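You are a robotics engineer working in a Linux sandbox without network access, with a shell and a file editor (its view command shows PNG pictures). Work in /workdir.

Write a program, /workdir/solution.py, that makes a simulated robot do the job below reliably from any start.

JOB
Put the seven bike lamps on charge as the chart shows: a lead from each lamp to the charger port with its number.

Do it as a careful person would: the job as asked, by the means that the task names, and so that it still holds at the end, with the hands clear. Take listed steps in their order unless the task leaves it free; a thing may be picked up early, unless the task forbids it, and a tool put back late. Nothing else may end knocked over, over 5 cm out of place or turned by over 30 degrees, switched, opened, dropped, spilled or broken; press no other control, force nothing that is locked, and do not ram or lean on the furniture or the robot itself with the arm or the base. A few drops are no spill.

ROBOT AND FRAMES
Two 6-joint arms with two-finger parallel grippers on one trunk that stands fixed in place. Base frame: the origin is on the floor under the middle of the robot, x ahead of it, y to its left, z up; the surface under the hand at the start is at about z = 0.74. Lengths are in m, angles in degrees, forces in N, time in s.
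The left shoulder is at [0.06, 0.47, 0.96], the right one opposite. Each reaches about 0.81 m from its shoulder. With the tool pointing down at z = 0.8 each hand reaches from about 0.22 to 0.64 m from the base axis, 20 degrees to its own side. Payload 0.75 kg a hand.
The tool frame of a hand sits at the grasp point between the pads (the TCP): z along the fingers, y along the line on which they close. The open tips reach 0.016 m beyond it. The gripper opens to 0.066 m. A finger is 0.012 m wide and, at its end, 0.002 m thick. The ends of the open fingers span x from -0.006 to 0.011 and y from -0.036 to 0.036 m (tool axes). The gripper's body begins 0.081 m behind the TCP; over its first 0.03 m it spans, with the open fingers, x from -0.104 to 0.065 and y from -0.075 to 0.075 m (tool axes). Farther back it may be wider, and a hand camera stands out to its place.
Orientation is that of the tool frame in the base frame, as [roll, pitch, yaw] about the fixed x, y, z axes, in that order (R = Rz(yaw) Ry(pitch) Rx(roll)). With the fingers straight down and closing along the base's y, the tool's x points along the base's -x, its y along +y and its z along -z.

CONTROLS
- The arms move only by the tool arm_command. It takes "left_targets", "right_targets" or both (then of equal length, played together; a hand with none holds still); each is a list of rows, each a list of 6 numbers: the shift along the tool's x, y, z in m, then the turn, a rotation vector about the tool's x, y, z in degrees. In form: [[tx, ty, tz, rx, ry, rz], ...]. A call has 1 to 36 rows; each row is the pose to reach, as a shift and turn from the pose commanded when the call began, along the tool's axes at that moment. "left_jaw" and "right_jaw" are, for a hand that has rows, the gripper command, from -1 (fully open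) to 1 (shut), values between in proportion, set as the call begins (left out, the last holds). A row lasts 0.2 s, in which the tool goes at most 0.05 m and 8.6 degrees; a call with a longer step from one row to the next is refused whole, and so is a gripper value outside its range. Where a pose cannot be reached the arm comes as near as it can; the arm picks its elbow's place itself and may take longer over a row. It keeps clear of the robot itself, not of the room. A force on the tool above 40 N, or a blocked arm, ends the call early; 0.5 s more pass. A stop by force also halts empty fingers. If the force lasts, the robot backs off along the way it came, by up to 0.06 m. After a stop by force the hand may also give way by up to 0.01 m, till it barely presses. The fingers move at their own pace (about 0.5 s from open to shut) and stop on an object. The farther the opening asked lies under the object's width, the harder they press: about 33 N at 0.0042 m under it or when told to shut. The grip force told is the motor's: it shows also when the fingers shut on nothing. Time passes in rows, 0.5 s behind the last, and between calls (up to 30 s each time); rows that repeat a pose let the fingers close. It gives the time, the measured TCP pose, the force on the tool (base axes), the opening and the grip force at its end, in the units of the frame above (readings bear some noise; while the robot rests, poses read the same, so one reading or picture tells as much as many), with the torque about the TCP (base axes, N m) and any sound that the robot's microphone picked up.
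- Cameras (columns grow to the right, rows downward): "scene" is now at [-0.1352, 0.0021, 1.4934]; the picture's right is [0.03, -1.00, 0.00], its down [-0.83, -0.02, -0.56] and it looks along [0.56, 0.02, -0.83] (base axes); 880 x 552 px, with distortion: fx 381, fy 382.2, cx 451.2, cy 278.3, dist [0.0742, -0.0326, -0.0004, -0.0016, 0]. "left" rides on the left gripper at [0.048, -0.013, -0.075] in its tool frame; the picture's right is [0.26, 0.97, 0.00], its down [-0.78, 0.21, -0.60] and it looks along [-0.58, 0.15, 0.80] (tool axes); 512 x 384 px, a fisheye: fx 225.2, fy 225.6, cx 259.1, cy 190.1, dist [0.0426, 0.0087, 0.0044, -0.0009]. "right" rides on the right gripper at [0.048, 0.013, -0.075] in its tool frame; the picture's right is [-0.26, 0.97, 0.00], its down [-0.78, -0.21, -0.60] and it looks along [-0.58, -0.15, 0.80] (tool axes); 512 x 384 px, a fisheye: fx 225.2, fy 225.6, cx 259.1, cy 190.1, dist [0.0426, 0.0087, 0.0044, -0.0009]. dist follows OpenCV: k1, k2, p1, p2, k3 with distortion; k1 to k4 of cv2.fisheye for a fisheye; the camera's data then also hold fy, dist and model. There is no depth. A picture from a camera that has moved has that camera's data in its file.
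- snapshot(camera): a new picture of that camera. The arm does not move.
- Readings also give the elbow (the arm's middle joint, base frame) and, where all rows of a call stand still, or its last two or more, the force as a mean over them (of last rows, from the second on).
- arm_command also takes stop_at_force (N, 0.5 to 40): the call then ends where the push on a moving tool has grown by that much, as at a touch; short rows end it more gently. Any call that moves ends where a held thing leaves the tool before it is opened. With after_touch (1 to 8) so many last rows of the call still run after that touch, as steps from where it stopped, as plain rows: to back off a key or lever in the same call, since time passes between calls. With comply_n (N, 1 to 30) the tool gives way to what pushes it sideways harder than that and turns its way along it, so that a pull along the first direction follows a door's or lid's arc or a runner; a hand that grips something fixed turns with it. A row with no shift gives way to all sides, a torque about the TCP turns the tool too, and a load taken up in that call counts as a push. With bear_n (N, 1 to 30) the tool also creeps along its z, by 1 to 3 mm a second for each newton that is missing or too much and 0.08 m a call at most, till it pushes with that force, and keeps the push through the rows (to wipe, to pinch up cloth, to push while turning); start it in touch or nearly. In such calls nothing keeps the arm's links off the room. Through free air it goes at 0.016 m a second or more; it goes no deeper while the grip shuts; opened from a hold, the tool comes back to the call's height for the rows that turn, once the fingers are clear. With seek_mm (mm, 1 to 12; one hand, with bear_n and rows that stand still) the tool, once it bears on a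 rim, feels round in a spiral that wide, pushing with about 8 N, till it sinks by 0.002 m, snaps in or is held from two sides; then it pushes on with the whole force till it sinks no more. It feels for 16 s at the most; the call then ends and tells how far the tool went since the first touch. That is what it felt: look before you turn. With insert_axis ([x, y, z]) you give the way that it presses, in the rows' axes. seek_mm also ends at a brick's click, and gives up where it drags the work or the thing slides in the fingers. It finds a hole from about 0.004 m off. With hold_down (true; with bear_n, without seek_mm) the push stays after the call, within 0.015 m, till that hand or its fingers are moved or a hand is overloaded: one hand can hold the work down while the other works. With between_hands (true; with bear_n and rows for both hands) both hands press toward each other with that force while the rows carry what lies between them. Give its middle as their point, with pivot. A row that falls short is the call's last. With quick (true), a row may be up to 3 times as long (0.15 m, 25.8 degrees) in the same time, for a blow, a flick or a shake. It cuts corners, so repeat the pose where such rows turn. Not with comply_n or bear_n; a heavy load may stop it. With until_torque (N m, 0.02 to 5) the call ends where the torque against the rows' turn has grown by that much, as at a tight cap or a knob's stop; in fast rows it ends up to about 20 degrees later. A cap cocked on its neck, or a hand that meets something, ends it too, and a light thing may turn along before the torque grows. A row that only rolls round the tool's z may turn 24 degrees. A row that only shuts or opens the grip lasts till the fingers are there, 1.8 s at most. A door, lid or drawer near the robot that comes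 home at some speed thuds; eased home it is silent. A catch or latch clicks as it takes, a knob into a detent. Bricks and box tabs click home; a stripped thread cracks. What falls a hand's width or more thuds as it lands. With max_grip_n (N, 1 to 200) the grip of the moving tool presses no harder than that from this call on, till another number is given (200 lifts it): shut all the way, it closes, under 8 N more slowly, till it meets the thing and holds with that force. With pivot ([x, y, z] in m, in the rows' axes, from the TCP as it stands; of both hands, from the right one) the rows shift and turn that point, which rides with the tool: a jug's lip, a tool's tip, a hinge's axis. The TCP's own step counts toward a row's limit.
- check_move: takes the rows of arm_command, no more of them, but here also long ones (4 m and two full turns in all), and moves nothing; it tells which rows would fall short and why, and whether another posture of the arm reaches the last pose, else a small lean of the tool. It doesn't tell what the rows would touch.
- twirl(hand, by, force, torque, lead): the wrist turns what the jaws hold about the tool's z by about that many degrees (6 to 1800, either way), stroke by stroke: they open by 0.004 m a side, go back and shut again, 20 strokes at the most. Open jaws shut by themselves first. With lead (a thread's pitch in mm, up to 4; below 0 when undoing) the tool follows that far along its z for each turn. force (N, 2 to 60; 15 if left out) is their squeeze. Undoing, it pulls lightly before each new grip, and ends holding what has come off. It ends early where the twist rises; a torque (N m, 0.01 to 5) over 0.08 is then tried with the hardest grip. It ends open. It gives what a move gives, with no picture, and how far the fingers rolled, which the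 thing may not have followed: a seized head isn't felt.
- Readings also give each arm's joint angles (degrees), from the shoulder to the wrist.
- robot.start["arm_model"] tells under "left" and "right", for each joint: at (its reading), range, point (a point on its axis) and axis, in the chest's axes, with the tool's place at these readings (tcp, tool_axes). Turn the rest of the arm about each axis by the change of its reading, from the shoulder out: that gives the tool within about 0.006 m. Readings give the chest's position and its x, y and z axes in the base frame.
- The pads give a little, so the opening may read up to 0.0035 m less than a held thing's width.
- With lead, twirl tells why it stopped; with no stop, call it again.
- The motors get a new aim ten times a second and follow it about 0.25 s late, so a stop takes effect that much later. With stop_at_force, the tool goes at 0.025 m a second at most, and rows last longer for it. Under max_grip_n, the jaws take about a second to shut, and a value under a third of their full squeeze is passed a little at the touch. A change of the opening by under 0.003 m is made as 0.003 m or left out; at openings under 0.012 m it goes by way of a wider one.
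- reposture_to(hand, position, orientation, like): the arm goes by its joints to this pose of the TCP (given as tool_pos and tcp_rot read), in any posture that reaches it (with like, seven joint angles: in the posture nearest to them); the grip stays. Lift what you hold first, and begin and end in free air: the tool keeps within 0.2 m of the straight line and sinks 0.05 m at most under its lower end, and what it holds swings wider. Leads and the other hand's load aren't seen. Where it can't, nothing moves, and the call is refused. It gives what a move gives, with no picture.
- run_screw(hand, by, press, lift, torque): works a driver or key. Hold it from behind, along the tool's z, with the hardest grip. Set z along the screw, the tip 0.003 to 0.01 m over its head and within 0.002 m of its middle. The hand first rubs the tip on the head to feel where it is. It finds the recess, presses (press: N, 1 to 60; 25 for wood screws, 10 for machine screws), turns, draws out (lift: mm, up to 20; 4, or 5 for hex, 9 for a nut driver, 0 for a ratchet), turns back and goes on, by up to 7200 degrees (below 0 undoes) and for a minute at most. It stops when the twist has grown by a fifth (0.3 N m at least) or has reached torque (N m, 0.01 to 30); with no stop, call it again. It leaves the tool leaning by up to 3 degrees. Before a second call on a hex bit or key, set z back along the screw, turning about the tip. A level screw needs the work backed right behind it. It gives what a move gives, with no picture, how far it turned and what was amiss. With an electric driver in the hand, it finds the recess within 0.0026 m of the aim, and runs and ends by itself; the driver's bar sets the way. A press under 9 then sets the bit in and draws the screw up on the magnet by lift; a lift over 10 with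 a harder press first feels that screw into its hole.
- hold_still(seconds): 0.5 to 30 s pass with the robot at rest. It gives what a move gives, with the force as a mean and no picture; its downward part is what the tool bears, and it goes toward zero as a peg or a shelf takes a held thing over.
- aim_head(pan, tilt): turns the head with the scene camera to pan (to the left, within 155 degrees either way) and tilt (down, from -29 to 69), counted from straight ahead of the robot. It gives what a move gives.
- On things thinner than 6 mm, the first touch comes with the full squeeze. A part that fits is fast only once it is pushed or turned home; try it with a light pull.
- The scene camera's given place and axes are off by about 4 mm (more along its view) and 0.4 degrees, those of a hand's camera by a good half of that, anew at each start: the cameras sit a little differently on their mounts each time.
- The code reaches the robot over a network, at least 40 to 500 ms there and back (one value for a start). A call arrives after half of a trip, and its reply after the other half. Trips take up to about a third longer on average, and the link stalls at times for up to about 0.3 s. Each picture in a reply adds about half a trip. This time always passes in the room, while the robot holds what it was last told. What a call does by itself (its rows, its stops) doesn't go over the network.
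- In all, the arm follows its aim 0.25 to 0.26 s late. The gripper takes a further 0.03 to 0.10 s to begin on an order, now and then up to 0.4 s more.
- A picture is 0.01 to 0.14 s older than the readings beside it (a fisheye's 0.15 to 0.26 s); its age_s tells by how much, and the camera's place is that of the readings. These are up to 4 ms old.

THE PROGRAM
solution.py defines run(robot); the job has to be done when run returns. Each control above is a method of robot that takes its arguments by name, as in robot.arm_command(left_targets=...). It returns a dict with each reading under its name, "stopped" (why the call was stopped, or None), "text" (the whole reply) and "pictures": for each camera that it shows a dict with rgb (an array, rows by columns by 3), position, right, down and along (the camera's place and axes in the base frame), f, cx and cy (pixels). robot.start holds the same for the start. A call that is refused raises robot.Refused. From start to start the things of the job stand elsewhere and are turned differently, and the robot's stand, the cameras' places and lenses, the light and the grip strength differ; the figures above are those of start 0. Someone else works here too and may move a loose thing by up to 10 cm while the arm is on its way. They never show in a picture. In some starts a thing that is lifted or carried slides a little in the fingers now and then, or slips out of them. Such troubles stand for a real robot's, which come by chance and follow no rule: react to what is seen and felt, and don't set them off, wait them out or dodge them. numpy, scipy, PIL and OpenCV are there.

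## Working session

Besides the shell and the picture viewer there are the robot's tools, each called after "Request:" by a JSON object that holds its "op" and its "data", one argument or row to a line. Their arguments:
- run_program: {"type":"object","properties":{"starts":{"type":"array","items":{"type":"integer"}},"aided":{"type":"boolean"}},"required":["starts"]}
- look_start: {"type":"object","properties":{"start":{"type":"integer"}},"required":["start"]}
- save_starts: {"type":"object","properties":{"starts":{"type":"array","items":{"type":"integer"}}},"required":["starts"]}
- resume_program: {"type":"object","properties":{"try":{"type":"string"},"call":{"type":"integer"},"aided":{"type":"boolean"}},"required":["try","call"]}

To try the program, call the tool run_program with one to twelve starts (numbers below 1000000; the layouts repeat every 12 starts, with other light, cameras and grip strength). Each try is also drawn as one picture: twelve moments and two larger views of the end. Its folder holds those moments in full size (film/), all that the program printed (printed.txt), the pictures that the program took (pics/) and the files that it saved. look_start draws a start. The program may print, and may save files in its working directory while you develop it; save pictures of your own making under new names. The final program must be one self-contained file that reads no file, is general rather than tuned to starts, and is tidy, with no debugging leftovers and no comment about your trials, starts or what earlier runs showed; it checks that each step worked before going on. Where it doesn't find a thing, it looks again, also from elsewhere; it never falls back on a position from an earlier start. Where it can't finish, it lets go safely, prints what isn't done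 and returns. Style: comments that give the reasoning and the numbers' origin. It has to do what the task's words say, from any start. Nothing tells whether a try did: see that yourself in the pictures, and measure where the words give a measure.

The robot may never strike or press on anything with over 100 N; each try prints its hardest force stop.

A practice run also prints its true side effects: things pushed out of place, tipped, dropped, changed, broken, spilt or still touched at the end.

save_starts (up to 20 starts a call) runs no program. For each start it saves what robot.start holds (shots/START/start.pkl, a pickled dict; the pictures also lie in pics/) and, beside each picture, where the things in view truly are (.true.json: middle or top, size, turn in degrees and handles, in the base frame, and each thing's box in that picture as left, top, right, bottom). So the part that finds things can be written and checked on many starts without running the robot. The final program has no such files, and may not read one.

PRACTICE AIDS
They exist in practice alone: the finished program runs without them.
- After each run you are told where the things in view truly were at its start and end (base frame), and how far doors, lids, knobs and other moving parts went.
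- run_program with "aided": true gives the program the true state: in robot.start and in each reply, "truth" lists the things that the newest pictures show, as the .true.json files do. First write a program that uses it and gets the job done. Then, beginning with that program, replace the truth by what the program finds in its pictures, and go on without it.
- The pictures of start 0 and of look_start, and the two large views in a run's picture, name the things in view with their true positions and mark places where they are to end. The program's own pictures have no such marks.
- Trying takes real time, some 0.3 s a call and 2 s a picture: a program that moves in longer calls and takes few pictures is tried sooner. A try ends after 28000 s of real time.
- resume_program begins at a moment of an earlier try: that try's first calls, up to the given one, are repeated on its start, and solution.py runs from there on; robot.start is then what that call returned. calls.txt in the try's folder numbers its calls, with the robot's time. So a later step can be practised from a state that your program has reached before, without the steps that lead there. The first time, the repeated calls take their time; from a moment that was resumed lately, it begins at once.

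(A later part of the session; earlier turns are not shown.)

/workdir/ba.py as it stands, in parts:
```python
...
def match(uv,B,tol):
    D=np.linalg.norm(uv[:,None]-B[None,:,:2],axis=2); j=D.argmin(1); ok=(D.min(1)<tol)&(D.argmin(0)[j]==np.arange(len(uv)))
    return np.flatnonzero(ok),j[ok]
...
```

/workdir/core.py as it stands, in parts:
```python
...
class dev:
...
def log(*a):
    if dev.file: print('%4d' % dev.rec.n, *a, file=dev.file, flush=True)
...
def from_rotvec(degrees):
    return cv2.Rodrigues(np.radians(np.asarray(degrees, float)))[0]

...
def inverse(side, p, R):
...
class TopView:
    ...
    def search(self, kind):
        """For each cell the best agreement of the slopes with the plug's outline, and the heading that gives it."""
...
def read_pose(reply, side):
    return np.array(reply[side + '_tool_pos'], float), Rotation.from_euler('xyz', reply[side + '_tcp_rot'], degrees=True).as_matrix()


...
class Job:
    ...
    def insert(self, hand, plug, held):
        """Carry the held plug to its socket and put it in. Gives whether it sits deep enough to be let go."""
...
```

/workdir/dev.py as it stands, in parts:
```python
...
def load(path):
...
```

```bash
cd /workdir; cat /tmp/sync.py; cat > /tmp/texts.py <<'E'
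import sys,re,collections
sys.path.insert(0,'/workdir')
import dev
C=collections.Counter(); ex={}
for s in ('49','55','59'):
    rec=dev.load('/workdir/runs/015_start'+s)
    for i,(n,k,r,t) in enumerate(rec):
        if n=='arm_command' and isinstance(r,dict):
            t=r['text']
            first=[l for l in t.split('\n') if not re.match(r'(left|right)_|time:|chest|head pan',l)]
            key=re.sub(r'-?[\d.]+','#',' | '.join(first))
            C[key]+=1; ex[key]=(s,i,' | '.join(first),[x for x in k if 'targets' not in x])
for key,c in C.most_common(): print(c,ex[key])
E
python /tmp/texts.py | cut -c1-700
```

```text
import sys,glob,re; sys.path.insert(0,'/workdir')
import dev,numpy as np
from core import read_pose,from_rotvec,to_rotvec
import collections
msgs=collections.Counter()
for s in sys.argv[2:]:
    L=dev.load('/workdir/runs/%s_start%s'%(sys.argv[1],s)); aim={h:read_pose(L[0][2],h) for h in('left','right')}; bad={h:False for h in aim}
    for i,(name,kw,r,_) in enumerate(L):
        if name!='arm_command' or isinstance(r,str): continue
        h='left' if 'left_targets' in kw else 'right'
        row=np.array(kw[h+'_targets'][-1]); p,R=aim[h]; aim[h]=(p+R@row[:3],R@from_rotvec(row[3:]))
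        m=read_pose(r,h)
        extra=[l for l in r['text'].split('\n') if not re.match(r'(time|left_|right_|chest|head|heard|stops so far|(left|right) joints allow|the (left|right) tool went|$)',l)]
        for e in extra: msgs[re.sub(r'-?[\d.]+','#',e)[:150]]+=1
        if r['stopped']: aim[h]=m
        d=np.linalg.norm(m[0]-aim[h][0])*1000; a=np.linalg.norm(to_rotvec(m[1].T@aim[h][1])); F=np.linalg.norm(r[h+'_wrist_force'])
        b=(d>24 or a>6) and F<11
        if b and not bad[h]: print(s,i,h,'d %.0f a %.1f F %.0f'%(d,a,F),r[h+'_joint angles'],extra,[k for k in kw if 'targets' not in k])
        bad[h]=b or (bad[h] and F>=11)
for m,c in msgs.most_common(): print(c,m)
550 ('59', 968, "left joints allow a turn about the tool's z of: [190.0, -150.0] | stops so far: 9, the hardest at 51 N", [])
548 ('59', 983, "right joints allow a turn about the tool's z of: [150.0, -190.0] | stops so far: 9, the hardest at 51 N", [])
390 ('59', 237, "left joints allow a turn about the tool's z of: [180.0, -170.0]", ['left_jaw'])
74 ('59', 16, "right joints allow a turn about the tool's z of: [150.0, -190.0]", [])
17 ('59', 658, "right joints allow a turn about the tool's z of: [150.0, -190.0] | stops so far: 9, the hardest at 51 N | stopped in row 1 (right hand): the force on the tool passed its limit at 40 N (the readings are from after the stop); the commanded pose is now the measured one", ['right_jaw'])
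15 ('59', 402, "left joints allow a turn about the tool's z of: [230.0, -110.0] | stops so far: 3, the hardest at 51 N | stopped in row 2 (left hand): the force on the tool changed by as much as was asked; the commanded pose now lies on the row's line, as far along as the tool got", ['stop_at_force'])
12 ('59', 110, "left joints allow a turn about the tool's z of: [210.0, -130.0] | the left tool went since the first touch: [0.0055, 0.0, 0.0001] | heard: snap | stopped in row 3 (left hand): it sank and bears again, or is held from two sides; the commanded pose is now the measured one", ['bear_n', 'insert_axis', 'seek_mm'])
12 ('55', 175, "left joints allow a turn about the tool's z of: [230.0, -110.0] | stops so far: 1", ['bear_n', 'insert_axis'])
9 ('59', 555, "right joints allow a turn about the tool's z of: [130.0, -210.0] | stops so far: 3, the hardest at 51 N | stopped in row 2 (right hand): the force on the tool changed by as much as was asked; the commanded pose now lies on the row's line, as far along as the tool got", ['stop_at_force'])
9 ('59', 399, "left joints allow a turn about the tool's z of: [230.0, -110.0] | the left tool went since the first touch: [0.0027, 0.0014, 0.0017] | stops so far: 3, the hardest at 51 N", ['bear_n', 'insert_axis', 'seek_mm'])
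7 ('59', 589, "right joints allow a turn about the tool's z of: [120.0, -220.0] | heard: snap | stops so far: 8, the hardest at 51 N", [])
7 ('59', 755, "right joints allow a turn about the tool's z of: [140.0, -200.0] | the right tool went since the first touch: [0.0071, 0.0018, 0.0023] | heard: snap | stops so far: 9, the hardest at 51 N | stopped in row 3 (right hand): it sank and bears again, or is held from two sides; the commanded pose is now the measured one", ['bear_n', 'insert_axis', 'seek_mm'])
7 ('59', 337, "left joints allow a turn about the tool's z of: [230.0, -110.0] | stops so far: 3, the hardest at 51 N | stopped in row 6 (left hand): the force on the tool passed its limit at 40 N (the readings are from after the stop); the commanded pose is now the measured one", ['bear_n', 'insert_axis'])
7 ('59', 833, "right hand out of reach, approached as far as the arm can: row 9 (row 9: the arm would meet the robot's body; short by 0.005 m and 1.0 degrees) | right joints allow a turn about the tool's z of: [140.0, -10.0] | stops so far: 9, the hardest at 51 N", [])
5 ('59', 518, "right joints allow a turn about the tool's z of: [130.0, -210.0] | the right tool went since the first touch: [0.0007, 0.0001, -0.0002] | stops so far: 3, the hardest at 51 N", ['bear_n', 'insert_axis', 'seek_mm'])
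5 ('55', 819, "right hand out of reach, approached as far as the arm can: row 2 (row 2: joint 2 at its end (1 is at the shoulder); short by 0.016 m and 1.0 degrees) | right joints allow a turn about the tool's z of: [120.0, -220.0] | stops so far: 17, the hardest at 44 N", [])
4 ('59', 575, "right joints allow a turn about the tool's z of: [120.0, -220.0] | the right tool went since the first touch: [0.003, 0.0, 0.0003] | stops so far: 3, the hardest at 51 N | stopped in row 3 (right hand): it sank and bears again, or is held from two sides; the commanded pose is now the measured one", ['bear_n', 'insert_axis', 'seek_mm'])
4 ('55', 233, "left joints allow a turn about the tool's z of: [230.0, -110.0] | stops so far: 8, the hardest at 42 N | stopped in row 6 (left hand): the arm was blocked; the commanded pose is now the measured one", [])
3 ('59', 87, "left joints allow a turn about the tool's z of: [220.0, -130.0] | the left tool went since the first touch: [0.006, 0.0001, 0.0003]", ['bear_n', 'insert_axis', 'seek_mm'])
3 ('59', 90, "left joints allow a turn about the tool's z of: [210.0, -130.0] | stopped in row 2 (left hand): the force on the tool changed by as much as was asked; the commanded pose now lies on the row's line, as far along as the tool got", ['stop_at_force'])
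3 ('55', 524, "left joints allow a turn about the tool's z of: [230.0, -110.0] | the left tool went since the first touch: [0.0071, 0.0, 0.0006] | heard: snap | stops so far: 10, the hardest at 44 N | stopped in row 3 (left hand): it sank and bears again, or is held from two sides; the commanded pose is now the measured one", ['bear_n', 'insert_axis', 'seek_mm'])
2 ('59', 89, "left joints allow a turn about the tool's z of: [210.0, -130.0] | heard: snap", ['bear_n', 'insert_axis'])
2 ('55', 558, "left joints allow a turn about the tool's z of: [210.0, -130.0] | the left tool went since the first touch: [0.0066, -0.0012, 0.0024] | stops so far: 10, the hardest at 44 N | stopped in row 3 (left hand): it sank and bears again, or is held from two sides; the commanded pose is now the measured one", ['bear_n', 'insert_axis', 'seek_mm'])
1 ('49', 270, "right joints allow a turn about the tool's z of: [130.0, -220.0] | the right tool went since the first touch: [0.0056, -0.0003, 0.0004] | heard: snap | stopped in row 3 (right hand): it sank and bears again, or is held from two sides; the commanded pose is now the measured one", ['bear_n', 'insert_axis', 'seek_mm'])
1 ('49', 290, "right joints allow a turn about the tool's z of: [120.0, -220.0] | the right tool went since the first touch: [0.0045, -0.0004, 0.0002]", ['bear_n', 'insert_axis', 'seek_mm'])
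1 ('49', 325, "right joints allow a turn about the tool's z of: [120.0, -220.0] | the right tool went since the first touch: [0.0059, 0.0003, 0.0006] | heard: snap | stops so far: 3, the hardest at 40 N | stopped in row 3 (right hand): the force on the tool passed its limit at 40 N (the readings are from after the stop); the commanded pose is now the measured one", ['bear_n', 'insert_axis', 'seek_mm'])
1 ('49', 497, "right joints allow a turn about the tool's z of: [120.0, -230.0] | the right tool went since the first touch: [0.0037, 0.0009, 0.0064] | stops so far: 5, the hardest at 40 N | stopped in row 3 (right hand): the force on the tool passed its limit at 40 N (the readings are from after the stop); the commanded pose is now the measured one", ['bear_n', 'insert_axis', 'seek_mm'])
1 ('55', 159, "left joints allow a turn about the tool's z of: [240.0, -100.0] | stops so far: 1 | stopped in row 6 (left hand): the arm was blocked; the commanded pose is now the measured one", [])
1 ('55', 168, "left joints allow a turn about the tool's z of: [230.0, -110.0] | stops so far: 1 | stopped in row 2 (left hand): the force on the tool changed by as much as was asked; the commanded pose now lies on the row's line, as far along as the tool got", ['stop_at_force'])
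1 ('55', 244, "left joints allow a turn about the tool's z of: [230.0, -120.0] | stops so far: 9, the hardest at 42 N | stopped in row 6 (left hand): the arm was blocked (hand on something outside); the commanded pose is now the measured one", [])
1 ('55', 560, "left joints allow a turn about the tool's z of: [210.0, -140.0] | heard: snap | stops so far: 10, the hardest at 44 N", ['bear_n', 'insert_axis'])
1 ('55', 595, "left joints allow a turn about the tool's z of: [190.0, -150.0] | heard: thud | stops so far: 10, the hardest at 44 N", [])
1 ('55', 633, "left joints allow a turn about the tool's z of: [170.0, -170.0] | heard: pop | stops so far: 11, the hardest at 44 N | stopped in row 6 (left hand): the arm was blocked (hand on something outside); the commanded pose is now the measured one", [])
1 ('55', 792, "right joints allow a turn about the tool's z of: [130.0, -220.0] | stops so far: 13, the hardest at 44 N | stopped in row 5 (right hand): the arm was blocked; the commanded pose is now the measured one", [])
1 ('59', 126, "left hand out of reach, approached as far as the arm can: row 5 (row 5: joint 2 at its end (1 is at the shoulder); short by 0.008 m and 6.0 degrees) | left joints allow a turn about the tool's z of: [240.0, -110.0]", [])
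1 ('59', 684, "right joints allow a turn about the tool's z of: [150.0, -190.0] | heard: pop | stops so far: 9, the hardest at 51 N", [])
```

```bash
cd /workdir; cat > /tmp/sync2.py <<'E'
import sys,glob,re; sys.path.insert(0,'/workdir')
import dev as D,numpy as np
from core import read_pose,from_rotvec,to_rotvec,inverse
np.set_printoptions(precision=1,suppress=True,linewidth=200)
for s in sys.argv[2:]:
    L=D.load('/workdir/runs/%s_start%s'%(sys.argv[1],s))
    res={}
    for hyp in 'ML':
        aim={h:read_pose(L[0][2],h) for h in('left','right')}; out=[]; nst=0; pend=False
        for i,(name,kw,r,_) in enumerate(L):
            if name!='arm_command' or isinstance(r,str): continue
            h='left' if 'left_targets' in kw else 'right'
            p,R=aim[h]; row=np.array(kw[h+'_targets'][-1]); aim[h]=(p+R@row[:3],R@from_rotvec(row[3:]))
            m=read_pose(r,h)
            if r['stopped']:
                if "row's line" in r['stopped'] and hyp=='L':
                    u=R@row[:3]; u/=np.linalg.norm(u); aim[h]=(p+u*((m[0]-p)@u),R)
                else: aim[h]=m
                pend='L' if "row's line" in r['stopped'] else 'M'
            elif pend and 'bear_n' not in kw and len(kw[h+'_targets'])>=4 and np.linalg.norm(r[h+'_wrist_force'])<9 and np.linalg.norm(row[:3])>0.012 and (R@row[:3])[0]>0.008:
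                out.append((i,pend,inverse(h,*aim[h])-inverse(h,*m))); pend=False
        res[hyp]=out
    print('start',s)
    for a,b in zip(res['M'],res['L']): print(a[0],a[1],a[2],b[2])
E
python /tmp/sync2.py 017 52 60 62 | head -60
```

```text
start 52
39 L [-0.  -1.2  0.5  0.2  0.1 -0.4] [ 0.1 -2.2  3.1  1.3 -2.2 -1.7]
56 L [ 0.1 -1.3  0.3 -0.  -0.  -0. ] [ 0.4 -2.6  4.3  1.6 -3.9 -2.1]
73 L [ 0.1 -0.9 -0.3  0.   0.5  0.3] [ 0.5 -2.5  5.2  2.8 -4.6 -3.1]
90 L [ 0.2 -1.   0.1 -0.1  0.   0.2] [ 0.7 -2.9  6.9  3.5 -6.5 -4.2]
110 L [ 0.2  0.8 -1.1 -0.7  0.8  0.6] [ 1.2  0.2  4.7  3.8 -6.1 -4.1]
127 L [ 0.1  0.6 -0.8 -0.   0.7 -0.2] [ 1.3  0.1  5.9  5.4 -7.3 -5.9]
144 L [ 0.   0.7 -0.6 -0.   0.4 -0.2] [ 1.5 -0.1  7.1  6.2 -8.8 -6.7]
161 L [ 0.1  0.6 -0.7 -0.4  0.3  0.2] [  1.3  -4.   13.9   4.6 -12.4  -6.1]
start 60
36 L [ 0.3  0.6 -0.8 -0.1  0.6  0.4] [ 0.7  0.3  0.2  0.7 -0.7  0.2]
52 L [ 0.3  0.9 -1.1 -0.3  0.9  0.4] [ 0.9  0.6  0.4  0.9 -1.2 -0.3]
69 L [-0.1  0.7 -1.3 -0.4  1.3  0.5] [ 0.8  0.4  0.7  0.8 -1.6 -0.1]
86 L [-0.1  0.5 -1.3  0.   1.2 -0.4] [ 0.6  0.5  0.1  1.  -1.  -0.7]
102 L [ 0.2  0.6 -0.6 -0.1  0.4  0.3] [ 0.9  0.3  1.2  1.5 -2.6 -0.9]
118 L [ 0.3  0.7 -1.  -0.3  0.7  0.5] [ 1.1  0.5  1.   1.4 -2.9 -0.6]
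134 L [ 0.2  0.8 -0.8 -0.3  0.5  0.2] [ 1.2  0.7  1.7  0.8 -4.  -0.3]
165 M [ 0.2  0.4 -0.5 -0.4  0.3  0.4] [ 0.2  0.4 -0.5 -0.4  0.3  0.4]
192 L [ 0.2  0.3 -0.4 -0.2  0.1  0.1] [ 0.3  0.1  0.4 -0.  -0.9 -0.2]
start 62
20 M [-0.   0.4 -0.1 -0.3 -0.   0.2] [-0.   0.4 -0.1 -0.3 -0.   0.2]
48 L [-0.   1.  -1.2  0.3  0.8 -0.3] [-0.2 -0.1  1.6 -0.8 -1.5  0.6]
64 L [-0.   0.9 -0.9  0.2  0.7 -0.2] [-0.4 -0.6  3.4 -1.2 -3.2  0.8]
80 L [-0.2  0.7 -0.5  0.4  0.3 -0.4] [-0.8 -0.4  4.2 -1.7 -4.7  1. ]
96 L [-0.1  0.5 -0.2  0.1  0.1 -0. ] [-0.7 -0.6  5.6 -3.3 -6.3  2.7]
112 L [-0.   0.7 -0.7  0.6  0.4 -0.4] [-0.9 -0.1  5.5 -3.8 -6.5  3. ]
129 L [-0.1  0.7 -0.6  0.3  0.6 -0.6] [-1.4 -2.5  8.2 -5.  -8.7  4.1]
145 L [-0.   0.5 -0.4 -0.1  0.3 -0.1] [-1.6  0.5  6.8 -8.  -9.2  6.3]
161 L [ 0.   0.8 -0.7  0.1  0.5 -0.1] [-1.8  0.9  7.1 -9.3 -9.9  7.6]
177 L [ 0.   0.7 -0.6 -0.   0.3 -0.1] [ -1.9   1.    7.8 -12.3 -10.4  10.7]
194 L [-0.   0.7 -1.4  1.   1.3 -1.1] [ -2.3   1.2   7.7 -12.8 -10.4  11. ]
210 L [-0.   0.9 -1.7  0.8  1.  -0.8] [ -1.4  -1.2  11.3  -9.1 -11.8   8.6]
225 L [-0.  -1.   0.  -0.   0.1  0.2] [ -1.8  -3.2  13.5 -11.2 -13.5  11.1]
```

```bash
cd /workdir; cat > /tmp/oor.py <<'E'
import sys,re,glob
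sys.path.insert(0,'/workdir')
import dev
for d in sorted(glob.glob('/workdir/runs/015_*'))+sorted(glob.glob('/workdir/runs/017_*')):
    rec=dev.load(d); last=0
    for i,(n,k,r,t) in enumerate(rec):
        if n=='arm_command' and isinstance(r,dict):
            if 'out of reach' in r['text']:
                key=[x for x in r if 'out of reach' in x][0]
                h='left' if 'left_targets' in k else 'right'
                print(d[-2:],i,len(k[h+'_targets']),'%.1fs'%(r['time']-last),key[:6],str(r[key])[:130],r[h+'_tool_pos'],r[h+'_joint angles'][1],r['stopped'])
            last=r['time']
E
python /tmp/oor.py | cut -c1-250
```

```text
48 83 8 1.4s left h row 2 (row 2: joint 2 at its end (1 is at the shoulder); short by 0.0 m and 0.0 degrees) [0.5095, 0.0456, 0.784] 70.2 stopped in row 3 (left hand): the force on the tool passed its limit at 40 N (the readings are from after the st
48 896 3 17.1s left h row 2, 3 (row 2: joint 2 at its end (1 is at the shoulder); short by 0.0 m and 0.0 degrees) [0.5043, 0.0726, 0.7856] 70.7 None
48 897 3 0.8s left h row 1 (row 1: joint 2 at its end (1 is at the shoulder); short by 0.005 m and 0.0 degrees) [0.5043, 0.0726, 0.7856] 70.7 None
49 498 8 1.1s right  row 2 (row 2: joint 2 at its end (1 is at the shoulder); short by 0.0 m and 0.0 degrees) [0.5006, 0.0022, 0.8113] 69.0 None
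49 499 3 0.9s right  row 1 (row 1: joint 2 at its end (1 is at the shoulder); short by 0.004 m and 0.0 degrees) [0.5006, 0.0024, 0.8117] 69.0 None
50 909 3 16.9s left h row 3 (row 3: joint 2 at its end (1 is at the shoulder); short by 0.0 m and 0.0 degrees) [0.5008, 0.1011, 0.7829] 66.7 None
50 920 3 16.9s left h row 3 (row 3: joint 2 at its end (1 is at the shoulder); short by 0.0 m and 0.0 degrees) [0.5002, 0.103, 0.7823] 69.7 None
50 921 3 1.0s left h row 1 (row 1: joint 2 at its end (1 is at the shoulder); short by 0.005 m and 0.0 degrees) [0.5002, 0.103, 0.7823] 69.7 None
53 626 8 1.2s right  row 1 (row 1: joint 2 at its end (1 is at the shoulder); short by 0.0 m and 0.0 degrees) [0.5105, -0.0456, 0.8002] 69.1 stopped in row 2 (right hand): the held thing left the tool; the commanded pose is now the measured one
54 881 8 1.4s left h row 3 (row 3: joint 2 at its end (1 is at the shoulder); short by 0.0 m and 0.0 degrees) [0.5128, 0.0139, 0.7827] 69.9 None
54 882 3 1.0s left h row 1 (row 1: joint 2 at its end (1 is at the shoulder); short by 0.005 m and 0.0 degrees) [0.5129, 0.0142, 0.7831] 70.0 stopped in row 2 (left hand): the force on the tool changed by as much as was asked; the commanded pose now 
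55 817 8 2.4s right  row 8 (row 8: joint 2 at its end (1 is at the shoulder); short by 0.0 m and 0.0 degrees) [0.5568, -0.0175, 0.8721] 66.1 None
55 818 3 1.1s right  row 1 (row 1: joint 2 at its end (1 is at the shoulder); short by 0.004 m and 0.0 degrees) [0.5574, -0.0164, 0.8746] 66.1 None
55 819 5 1.3s right  row 2 (row 2: joint 2 at its end (1 is at the shoulder); short by 0.016 m and 1.0 degrees) [0.5598, -0.0169, 0.8678] 66.4 None
56 694 3 11.1s left h row 3 (row 3: joint 2 at its end (1 is at the shoulder); short by 0.0 m and 0.0 degrees) [0.5056, 0.0708, 0.7813] 70.8 None
56 695 3 1.3s left h row 2 (row 2: joint 2 at its end (1 is at the shoulder); short by 0.005 m and 0.0 degrees) [0.5051, 0.0706, 0.7816] 70.9 stopped in row 2 (left hand): the force on the tool changed by as much as was asked; the commanded pose now 
57 153 3 18.2s left h row 3 (row 3: joint 2 at its end (1 is at the shoulder); short by 0.0 m and 0.0 degrees) [0.5067, 0.042, 0.7825] 71.1 None
57 154 8 1.6s left h row 4 (row 4: joint 2 at its end (1 is at the shoulder); short by 0.0 m and 0.0 degrees) [0.5077, 0.0424, 0.783] 71.2 None
57 155 8 1.1s left h row 1 (row 1: joint 2 at its end (1 is at the shoulder); short by 0.0 m and 0.0 degrees) [0.5079, 0.0424, 0.783] 71.4 None
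57 156 3 1.1s left h row 1 (row 1: joint 2 at its end (1 is at the shoulder); short by 0.004 m and 0.0 degrees) [0.508, 0.0424, 0.783] 71.4 None
57 157 15 0.9s left h row 1 (row 1: joint 2 at its end (1 is at the shoulder); short by 0.008 m and 1.0 degrees) [0.508, 0.0424, 0.7831] 71.4 None
58 609 8 1.6s left h row 5 (row 5: joint 2 at its end (1 is at the shoulder); short by 0.008 m and 5.0 degrees) [0.4701, 0.0759, 0.7799] 70.1 None
58 648 3 1.8s left h row 1 (row 1: the arm can't take that pose from this posture; short by 0.0 m and 3.0 degrees) [0.4061, 0.0887, 0.7678] 38.1 None
58 735 3 1.9s left h row 1 (row 1: the arm can't take that pose from this posture; short by 0.0 m and 3.0 degrees) [0.3518, 0.1899, 0.769] 27.5 None
58 788 17 1.0s right  row 1 (row 1: joint 2 at its end (1 is at the shoulder); short by 0.011 m and 0.0 degrees) [0.4058, -0.0001, 0.7608] 70.7 None
58 789 25 1.0s right  row 1 (row 1: joint 2 at its end (1 is at the shoulder); short by 0.012 m and 6.0 degrees) [0.4062, -0.0004, 0.7607] 70.7 None
58 791 10 0.9s right  row 1 (row 1: joint 2 at its end (1 is at the shoulder); short by 0.015 m and 7.0 degrees) [0.407, -0.001, 0.7605] 70.8 None
58 793 14 1.2s right  row 2 (row 2: joint 2 at its end (1 is at the shoulder); short by 0.019 m and 2.0 degrees) [0.4081, 0.0033, 0.7585] 68.1 None
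58 795 19 1.4s right  row 1 (row 1: joint 2 at its end (1 is at the shoulder); short by 0.019 m and 6.0 degrees) [0.4076, 0.0033, 0.7585] 67.9 stopped in row 2 (right hand): the force on the tool passed its limit at 47 N (the readings are from after 
59 126 8 1.6s left h row 5 (row 5: joint 2 at its end (1 is at the shoulder); short by 0.008 m and 6.0 degrees) [0.4028, 0.0142, 0.7649] 69.8 None
59 768 5 0.8s right  row 1 (row 1: the arm would meet the robot's body; short by 0.005 m and 0.0 degrees) [0.238, -0.1503, 0.7701] 21.7 None
59 779 7 1.7s right  row 6 (row 6: the arm would meet the robot's body; short by 0.006 m and 0.0 degrees) [0.2416, -0.1493, 0.7694] 21.9 None
59 788 6 1.2s right  row 3 (row 3: the arm would meet the robot's body; short by 0.004 m and 0.0 degrees) [0.2361, -0.119, 0.7739] 23.1 None
59 797 8 2.0s right  row 7 (row 7: the arm would meet the robot's body; short by 0.007 m and 1.0 degrees) [0.2367, -0.124, 0.7745] 22.5 None
59 815 7 1.8s right  row 6 (row 6: the arm would meet the robot's body; short by 0.006 m and 0.0 degrees) [0.2382, -0.1118, 0.7686] 25.4 None
59 824 9 2.0s right  row 7 (row 7: the arm would meet the robot's body; short by 0.004 m and 0.0 degrees) [0.2445, -0.1326, 0.7742] 22.0 None
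59 833 10 2.4s right  row 9 (row 9: the arm would meet the robot's body; short by 0.005 m and 1.0 degrees) [0.2456, -0.1328, 0.776] 21.6 None
```

```bash
cd /workdir; cat show.py; grep -vE " view | held " runs/015_start57/log.txt | sed -n '/socket 2 attempt 0/,/attempt 2/p' | cut -c1-200 | head -40;  grep -vE " view | held " runs/015_start55/log.txt | sed -n '/socket 2 attempt 1/,/PUT OFF/p' | cut -c1-200 | head -40
```

```text
"""show.py run start idx... : pictures at those call numbers (nearest picture at or before) -> /tmp/a.png"""
import sys,dev,cv2,numpy as np
L=dev.load('runs/%s_start%s'%(sys.argv[1],sys.argv[2])); ims=[]
for i in map(int,sys.argv[3:]):
    while L[i][0]!='snapshot': i-=1
    (k,p),=L[i][2]['pictures'].items(); rgb=p['rgb']
    if k=='scene': rgb=cv2.resize(rgb[180:372,300:600] if 0 else rgb[165:390,290:590],(640,480),interpolation=cv2.INTER_CUBIC)
    else: rgb=cv2.resize(rgb,(640,480),interpolation=cv2.INTER_CUBIC)
    rgb=np.ascontiguousarray(rgb); cv2.putText(rgb,'%d %s'%(i,k),(4,18),0,0.6,(255,0,0),2); ims.append(rgb)
n=2 if len(ims) in(2,4) else 3
while len(ims)%n: ims.append(ims[0]*0)
cv2.imwrite('/tmp/a.png',np.vstack([np.hstack(ims[k:k+n]) for k in range(0,len(ims),n)])[...,::-1])
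 138 == connect black wide socket 2 attempt 0 t 255.9 real 924
 140    moved black wide [451.1  71.3   7.9] [452.   76.9 -48. ]
 140 lean 0.9467967425720202 20
 142 hover left black wide Grip(toe=np.float64(0.008), opening=0.032, lean=20, backward=False) match 0.82 [ 0.  -0.4 -0. ] at [452.1  76.5 -48. ] [2, 3, 4, 16, 17, 18]
 142    clear [0. 0. 0. 0. 0. 0. 0. 0. 0.] Grip(toe=np.float64(0.008), opening=0.032, lean=20, backward=False)
 145 take off [-0.4  6.9 -0.2] dz 0.3 gap 16.8
 148   see [26.7 -1.1 -0.6] [2, 6, 7, 9, 16, 20] t 273.0
 152   see [ 2.1 -1.1 -1.2] [5, 6, 9, 19, 20] t 279.7
 153   SEEK no [-3.4  0.5  0.2] 18.2s
 154   BEAR 15 no [-4.3  0.4 -0.2] [-19.5, 6.0, 1.6] 1.6s
 155   BEAR 23 no [-4.4  0.4 -0.2] [-24.4, 12.2, -1.4] 1.1s
 156    NO RESYNC
 157   press 18 True [-4.5  0.4 -0.3] [-26.6, 10.9, -1.0]
 158   press 24 True [-5.4  0.5 -0.7] [-28.0, 7.6, -3.7]
 160   see [-4.1 -0.  -1. ] [5, 6, 9, 19, 20] t 308.2
 163   sitting black wide 2 match 0.72 [ 4.2  0.8 -0.  -1.1 -2.9]
 166   regrip gap 0.0 [ 4.   0.  21.9]
 167   BEAR 15 no [-17.2  11.8   2. ] [-26.5, 21.5, 12.3] 2.4s
 168    STOP left stopped in row 2 (left hand): the force on the tool changed by as much as was asked; the commanded pose now li
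 171   sitting black wide 2 match 0.34 [ 0.4  2.5  0.1 -0.6 -1.1]
 172 == connect black wide socket 2 attempt 1 t 327.3 real 1209
 191    moved black wide [509.8  35.6   0.5] [ 377.8  203.8 -155.8]
 191    moved small flat [ 472.  -233.4   -9. ] [ 467.2 -271.4   -7.3]
 191 lean 0.8957893693019194 22
 194 hover left black wide Grip(toe=np.float64(0.008), opening=0.032, lean=22, backward=False) match 0.34 [ 6.1 -3.1 10.5] at [ 383.8  200.7 -145.2] []
 195 == connect black wide socket 2 attempt 2 t 367.2 real 1311
 930 == connect black wide socket 2 attempt 0 t 1799.6 real 7226
 201 == connect black wide socket 2 attempt 1 t 402.8 real 1585
 203    moved black wide [432.  50.   0.] [441.4  51.3 -47. ]
 203 lean 0.5026145231115817 20
 205 hover left black wide Grip(toe=np.float64(0.008), opening=0.032, lean=20, backward=False) match 0.67 [ 0.5 -0.9  3.6] at [441.8  50.4 -43.5] [3, 4, 5, 17, 18, 19, 20]
 205    clear [0. 0. 0. 0. 0. 0. 0. 0. 0.] Grip(toe=np.float64(0.008), opening=0.032, lean=20, backward=False)
 208 take off [-1.8  7.5  0.5] dz 0.2 gap 16.8
 211   see [26.1 -2.8  5.8] [2, 6, 9, 16, 20] t 420.1
 215   see [ 1.4 -2.2 -1.8] [5, 6, 16, 20] t 426.8
 216    again [ 1.2 -3.  -0.8]
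 217   SEEK no [-6.  -0.4 -0.5] 18.1s
 218   BEAR 15 no [-6.3 -0.4 -0.6] [-15.5, -3.2, 5.9] 2.5s
 219   BEAR 23 no [-8.1 -0.1  0.5] [-24.8, 8.4, 12.1] 2.4s
 220    STOP left stopped in row 2 (left hand): the force on the tool changed by as much as was asked; the commanded pose now li
 221   press 18 True [-8.1 -0.3  0.8] [-28.6, 10.6, 7.4]
 222    STOP left stopped in row 5 (left hand): the arm was blocked; the commanded pose is now the measured one
 222   press 24 True [-7.6  0.6  0.6] [-3.3, 1.2, 2.5]
 223   see [-5.6  0.5  1.7] [5, 6, 16, 20] t 458.6
 226   sitting black wide 2 match 0.71 [ 5.6  0.8 -0.1 -2.6 -1.6]
 229   regrip gap 17.1 [1.5 0.  9.9]
 230   BEAR 15 no [-4.4  0.8  2.6] [-14.7, 11.7, 14.1] 2.5s
 231    STOP left stopped in row 3 (left hand): the force on the tool passed its limit at 40 N (the readings are from after the 
 231   BEAR 23 no [-4.9  0.7  5.1] [3.7, -4.3, 3.3] 1.4s
 232   press 18 True [-5.5 -0.6  5.6] [-21.8, 7.3, 2.0]
 233    STOP left stopped in row 6 (left hand): the arm was blocked; the commanded pose is now the measured one
 233   press 24 True [-5.2  0.5  5.5] [0.2, -1.0, 1.9]
 236   sitting black wide 2 match 0.72 [ 6.2  0.7 -0.  -1.5 -1.2]
 239   regrip gap 16.8 [0.1 0.  9.4]
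 240   BEAR 15 no [-4.7  0.7  3.6] [-11.9, 9.1, 12.5] 2.4s
 241   BEAR 23 no [-11.7   0.2  14.6] [-29.4, 25.5, 8.0] 2.5s
 242    STOP left stopped in row 1 (left hand): the force on the tool changed by as much as was asked; the commanded pose now li
 243   press 18 True [-13.4  -1.   15.5] [-24.0, 6.7, 6.5]
 244    STOP left stopped in row 6 (left hand): the arm was blocked (hand on something outside); the commanded pose is now the m
 244   press 24 True [-12.3   0.2  15.8] [-2.9, 1.9, 2.5]
 247   sitting black wide 2 match 0.43 [ 8.9  2.  -0.  -1.4 -5.2]
 248 == connect black wide socket 2 attempt 2 t 504.8 real 2025
 297    moved white wide [432.4 501.3  28.9] [432.7 501.9  11.3]
 297 PUT OFF a black wide plug was not found again
```

```bash
cd /workdir; cat > /tmp/sit.py <<'E'
import glob,re,collections,numpy as np
np.set_printoptions(precision=1,suppress=True,linewidth=200)
D=collections.defaultdict(list)
for d in sorted(glob.glob('/workdir/runs/%s_*'%__import__('sys').argv[1])):
    snapped=False; chk=False
    for l in open(d+'/log.txt'):
        if 'HEARD' in l: snapped='snap' in l
        if ' take ' in l or 'regrip' in l: snapped=False; chk=False
        if l[5:].startswith('CHECK'): chk='check'
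        if 'DOUBTFUL' in l: chk='revisit'
        m=re.search(r'sitting (.*) (\d+) match (-?[\d.]+) \[\s*(-?[\d.]+)',l)
        if m: D[(m[1],chk or ('snap' if snapped else 'no'))].append((float(m[3]),float(m[4])))
for k in sorted(D):
    a=np.array(D[k]); ok=a[a[:,0]>0.5]
    print(k,len(a),'match pct',np.percentile(a[:,0]*100,[0,10,50,90]),'n>0.5',len(ok),'out pct',np.percentile(ok[:,1],[0,2,10,50,90,98,100]) if len(ok) else '')
E
python /tmp/sit.py 015
```

```text
('black wide', 'check') 21 match pct [16. 29. 56. 69.] n>0.5 13 out pct [0.2 0.2 0.3 0.6 1.1 1.6 1.7]
('black wide', 'no') 52 match pct [18.  66.  73.  76.9] n>0.5 49 out pct [1.4 1.5 2.3 4.2 5.5 6.  6.2]
('black wide', 'revisit') 8 match pct [16.  16.7 51.5 73.8] n>0.5 4 out pct [0.4 0.4 0.4 0.5 1.2 1.4 1.4]
('black wide', 'snap') 27 match pct [45.  65.8 78.  81.4] n>0.5 26 out pct [-0.9 -0.6 -0.2  0.1  0.9  1.1  1.3]
('round', 'check') 25 match pct [82. 84. 86. 88.] n>0.5 25 out pct [-0.4 -0.4 -0.2  0.2  1.   1.1  1.1]
('round', 'no') 170 match pct [11.  28.9 77.  80. ] n>0.5 128 out pct [1.2 1.4 3.8 5.2 7.  8.2 8.8]
('round', 'snap') 30 match pct [76.  79.9 82.  84. ] n>0.5 30 out pct [-0.8 -0.7 -0.5  0.   0.7  0.8  0.9]
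('small flat', 'check') 16 match pct [ 6.  74.5 91.5 94. ] n>0.5 15 out pct [-0.1 -0.1  0.   0.7  1.3  2.3  2.7]
('small flat', 'no') 3 match pct [95. 95. 95. 95.] n>0.5 3 out pct [1.7 1.8 2.1 3.7 3.7 3.7 3.7]
('small flat', 'revisit') 1 match pct [2. 2. 2. 2.] n>0.5 0 out pct 
('small flat', 'snap') 19 match pct [94. 95. 95. 96.] n>0.5 19 out pct [-0.2 -0.1  0.1  0.4  0.7  0.8  0.8]
('white wide', 'check') 14 match pct [93.  93.3 96.5 98. ] n>0.5 14 out pct [0.3 0.3 0.4 0.9 1.4 1.5 1.5]
('white wide', 'no') 10 match pct [92.  95.6 97.  97. ] n>0.5 10 out pct [-3.6 -2.9  0.   2.1  5.1  5.5  5.6]
('white wide', 'snap') 13 match pct [96.  96.2 97.  97.8] n>0.5 13 out pct [-0.1  0.   0.4  0.6  1.2  1.4  1.4]
```

```bash
cd /workdir; sed -n '/CHECK/,$p' runs/015_start53/log.txt | grep -vE " view " | head -24 | cut -c1-150; grep -vE " view | held " runs/015_start55/log.txt | sed -n '/socket 4 attempt 1/,$p' | cut -c1-170 | head -30
```

```text
 827 CHECK
 829   sitting small flat 13 match 0.93 [ 0.6  0.   0.  -1.   0.1]
 831   sitting small flat 11 match 0.87 [-0.1  0.9 -0.  -1.  -0.5]
 833   sitting white wide 4 match 0.97 [ 0.5  0.1  0.  -0.9 -0.1]
 833   sitting black wide 3 match 0.29 [ 0.1  0.   0.1 -0.9 -2.4]
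 833   sitting black wide 2 match 0.60 [ 1.7  0.7  0.1 -0.2 -2.8]
 836   sitting black wide 1 match 0.35 [ 0.2  0.1  0.1 -1.  -0.7]
 836   sitting black wide 0 match 0.62 [ 0.8  0.7  0.1 -0.6 -4.2]
 838   sitting round 10 match 0.87 [ 0.2 -0.1  0.  -0.7  2.2]
 838   sitting round 9 match 0.82 [ 0.   0.4  0.  -1.   1.1]
 840   sitting round 8 match 0.85 [ 0.5  0.7 -0.  -1.   0. ]
 840   sitting round 7 match 0.84 [ 0.8  1.1  0.  -1.   0.1]
 840 DOUBTFUL black wide 3
 842   sitting black wide 3 match 0.31 [ 0.2  0.8  0.1 -1.  -0.9]
 843 DOUBTFUL black wide 1
 845   sitting black wide 1 match 0.72 [ 0.4  0.8  0.1 -1.1 -0.4]
 846 plan [('w', -0.04, 7)]
 846 ROOM white wide  -1 -0.1977489480237319 [array([525.6, -40. ,   8.8]), array([ 422.3, -287.1,  -59.9])]
 859    moved white wide [525.6 -40.    8.8] [ 423.9 -289.1  -59.5]
 859    moved small flat [ 422.3 -287.1  -59.9] [368.9 -12.9 156.2]
 859 -- shift white wide [ 0.4 -0.2]
 861 hover right white wide Grip(toe=0.005, opening=0.027000000000000003, lean=18, backward=False) match 0.57 [-4.8  0.9 -4.3] at [ 419.  -288.2  -63.
 861    clear [ 0.   0.   0.   0.   0.   0.   0.   0.   0.   0.   0.   0.   4.8  4.8  4.8  2.6  2.6  2.6 10.3 10.3 10.3] Grip(toe=0.005, opening=0.032
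 864 take off [-0.3  1.5 -0.8] dz 0.9 gap 11.9
 769 == connect white wide socket 4 attempt 1 t 1597.3 real 6973
 775    moved white wide [396. -46.   0.] [399.5 -53.8  21. ]
 775 lean 1.5031155231867461 22
 777 hover right white wide Grip(toe=np.float64(0.008), opening=0.032, lean=22, backward=False) match 0.95 [-0.8  0.8  0.8] at [398.8 -53.   21.8] [4, 5, 18, 19]
 777    clear [0.  0.  0.  0.6 0.6 0.6 4.3 4.3 4.3] Grip(toe=np.float64(0.008), opening=0.032, lean=22, backward=False)
 780 take off [ 2.   2.6 -1.2] dz 0.4 gap 16.8
 783   see [25.6  0.4  1.1] [4, 14, 18] t 1619.8
 787   see [3.5 2.5 1.3] [2, 14, 15, 18] t 1626.2
 788   SEEK no [-5.1 -0.7  3.5] 16.2s
 789   BEAR 15 no [-6.2 -1.3  5.3] [-12.5, -9.2, 13.3] 2.4s
 790    STOP right stopped in row 3 (right hand): the force on the tool passed its limit at 42 N (the readings are from after the
 790   BEAR 23 no [-6.3 -1.2  5.9] [3.1, 3.4, 6.2] 1.4s
 791   press 18 True [-6.7 -0.4  6.7] [-26.1, -9.8, -1.4]
 792    STOP right stopped in row 5 (right hand): the arm was blocked; the commanded pose is now the measured one
 792   press 24 True [-9.2 -1.   5.2] [-2.6, -2.9, -0.3]
 793   see [-8.3 -0.4  2.4] [2, 15] t 1652.0
 796   sitting white wide 4 match 0.97 [ 1.8 -0.5 -0.  -0.9  1.7]
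 799    HEARD snap
 799   regrip gap 16.8 [ 8.5 -0.  14.5]
 800   BEAR 15 no [-9.4 -1.8  0.7] [-21.7, -21.1, 13.6] 2.5s
 801    STOP right stopped in row 2 (right hand): the force on the tool changed by as much as was asked; the commanded pose now l
 804   sitting white wide 4 match 0.96 [ 0.4  0.1  0.  -0.9 -0.4]
 807   regrip gap 16.8 [ 7.8 -0.  13.6]
 808    STOP right stopped in row 5 (right hand): the force on the tool passed its limit at 40 N (the readings are from after the
 808   BEAR 15 no [-8.8 -0.6 -0.2] [-2.6, -3.4, 3.4] 1.7s
 809    STOP right stopped in row 5 (right hand): the force on the tool passed its limit at 40 N (the readings are from after the
 809   BEAR 23 no [-9.7 -0.8  0.6] [2.9, 3.3, 5.6] 1.8s
 810    STOP right stopped in row 5 (right hand): the force on the tool passed its limit at 40 N (the readings are from after the
 810   press 18 True [-10.3  -2.3  -7.2] [1.7, 0.7, 1.8]
 813   sitting white wide 4 match 0.96 [ 0.4 -0.3  0.  -0.7  0.7]
```

```bash
cd /workdir; python show.py 015 53 833 842 836 845
```

```text
(no output)
```

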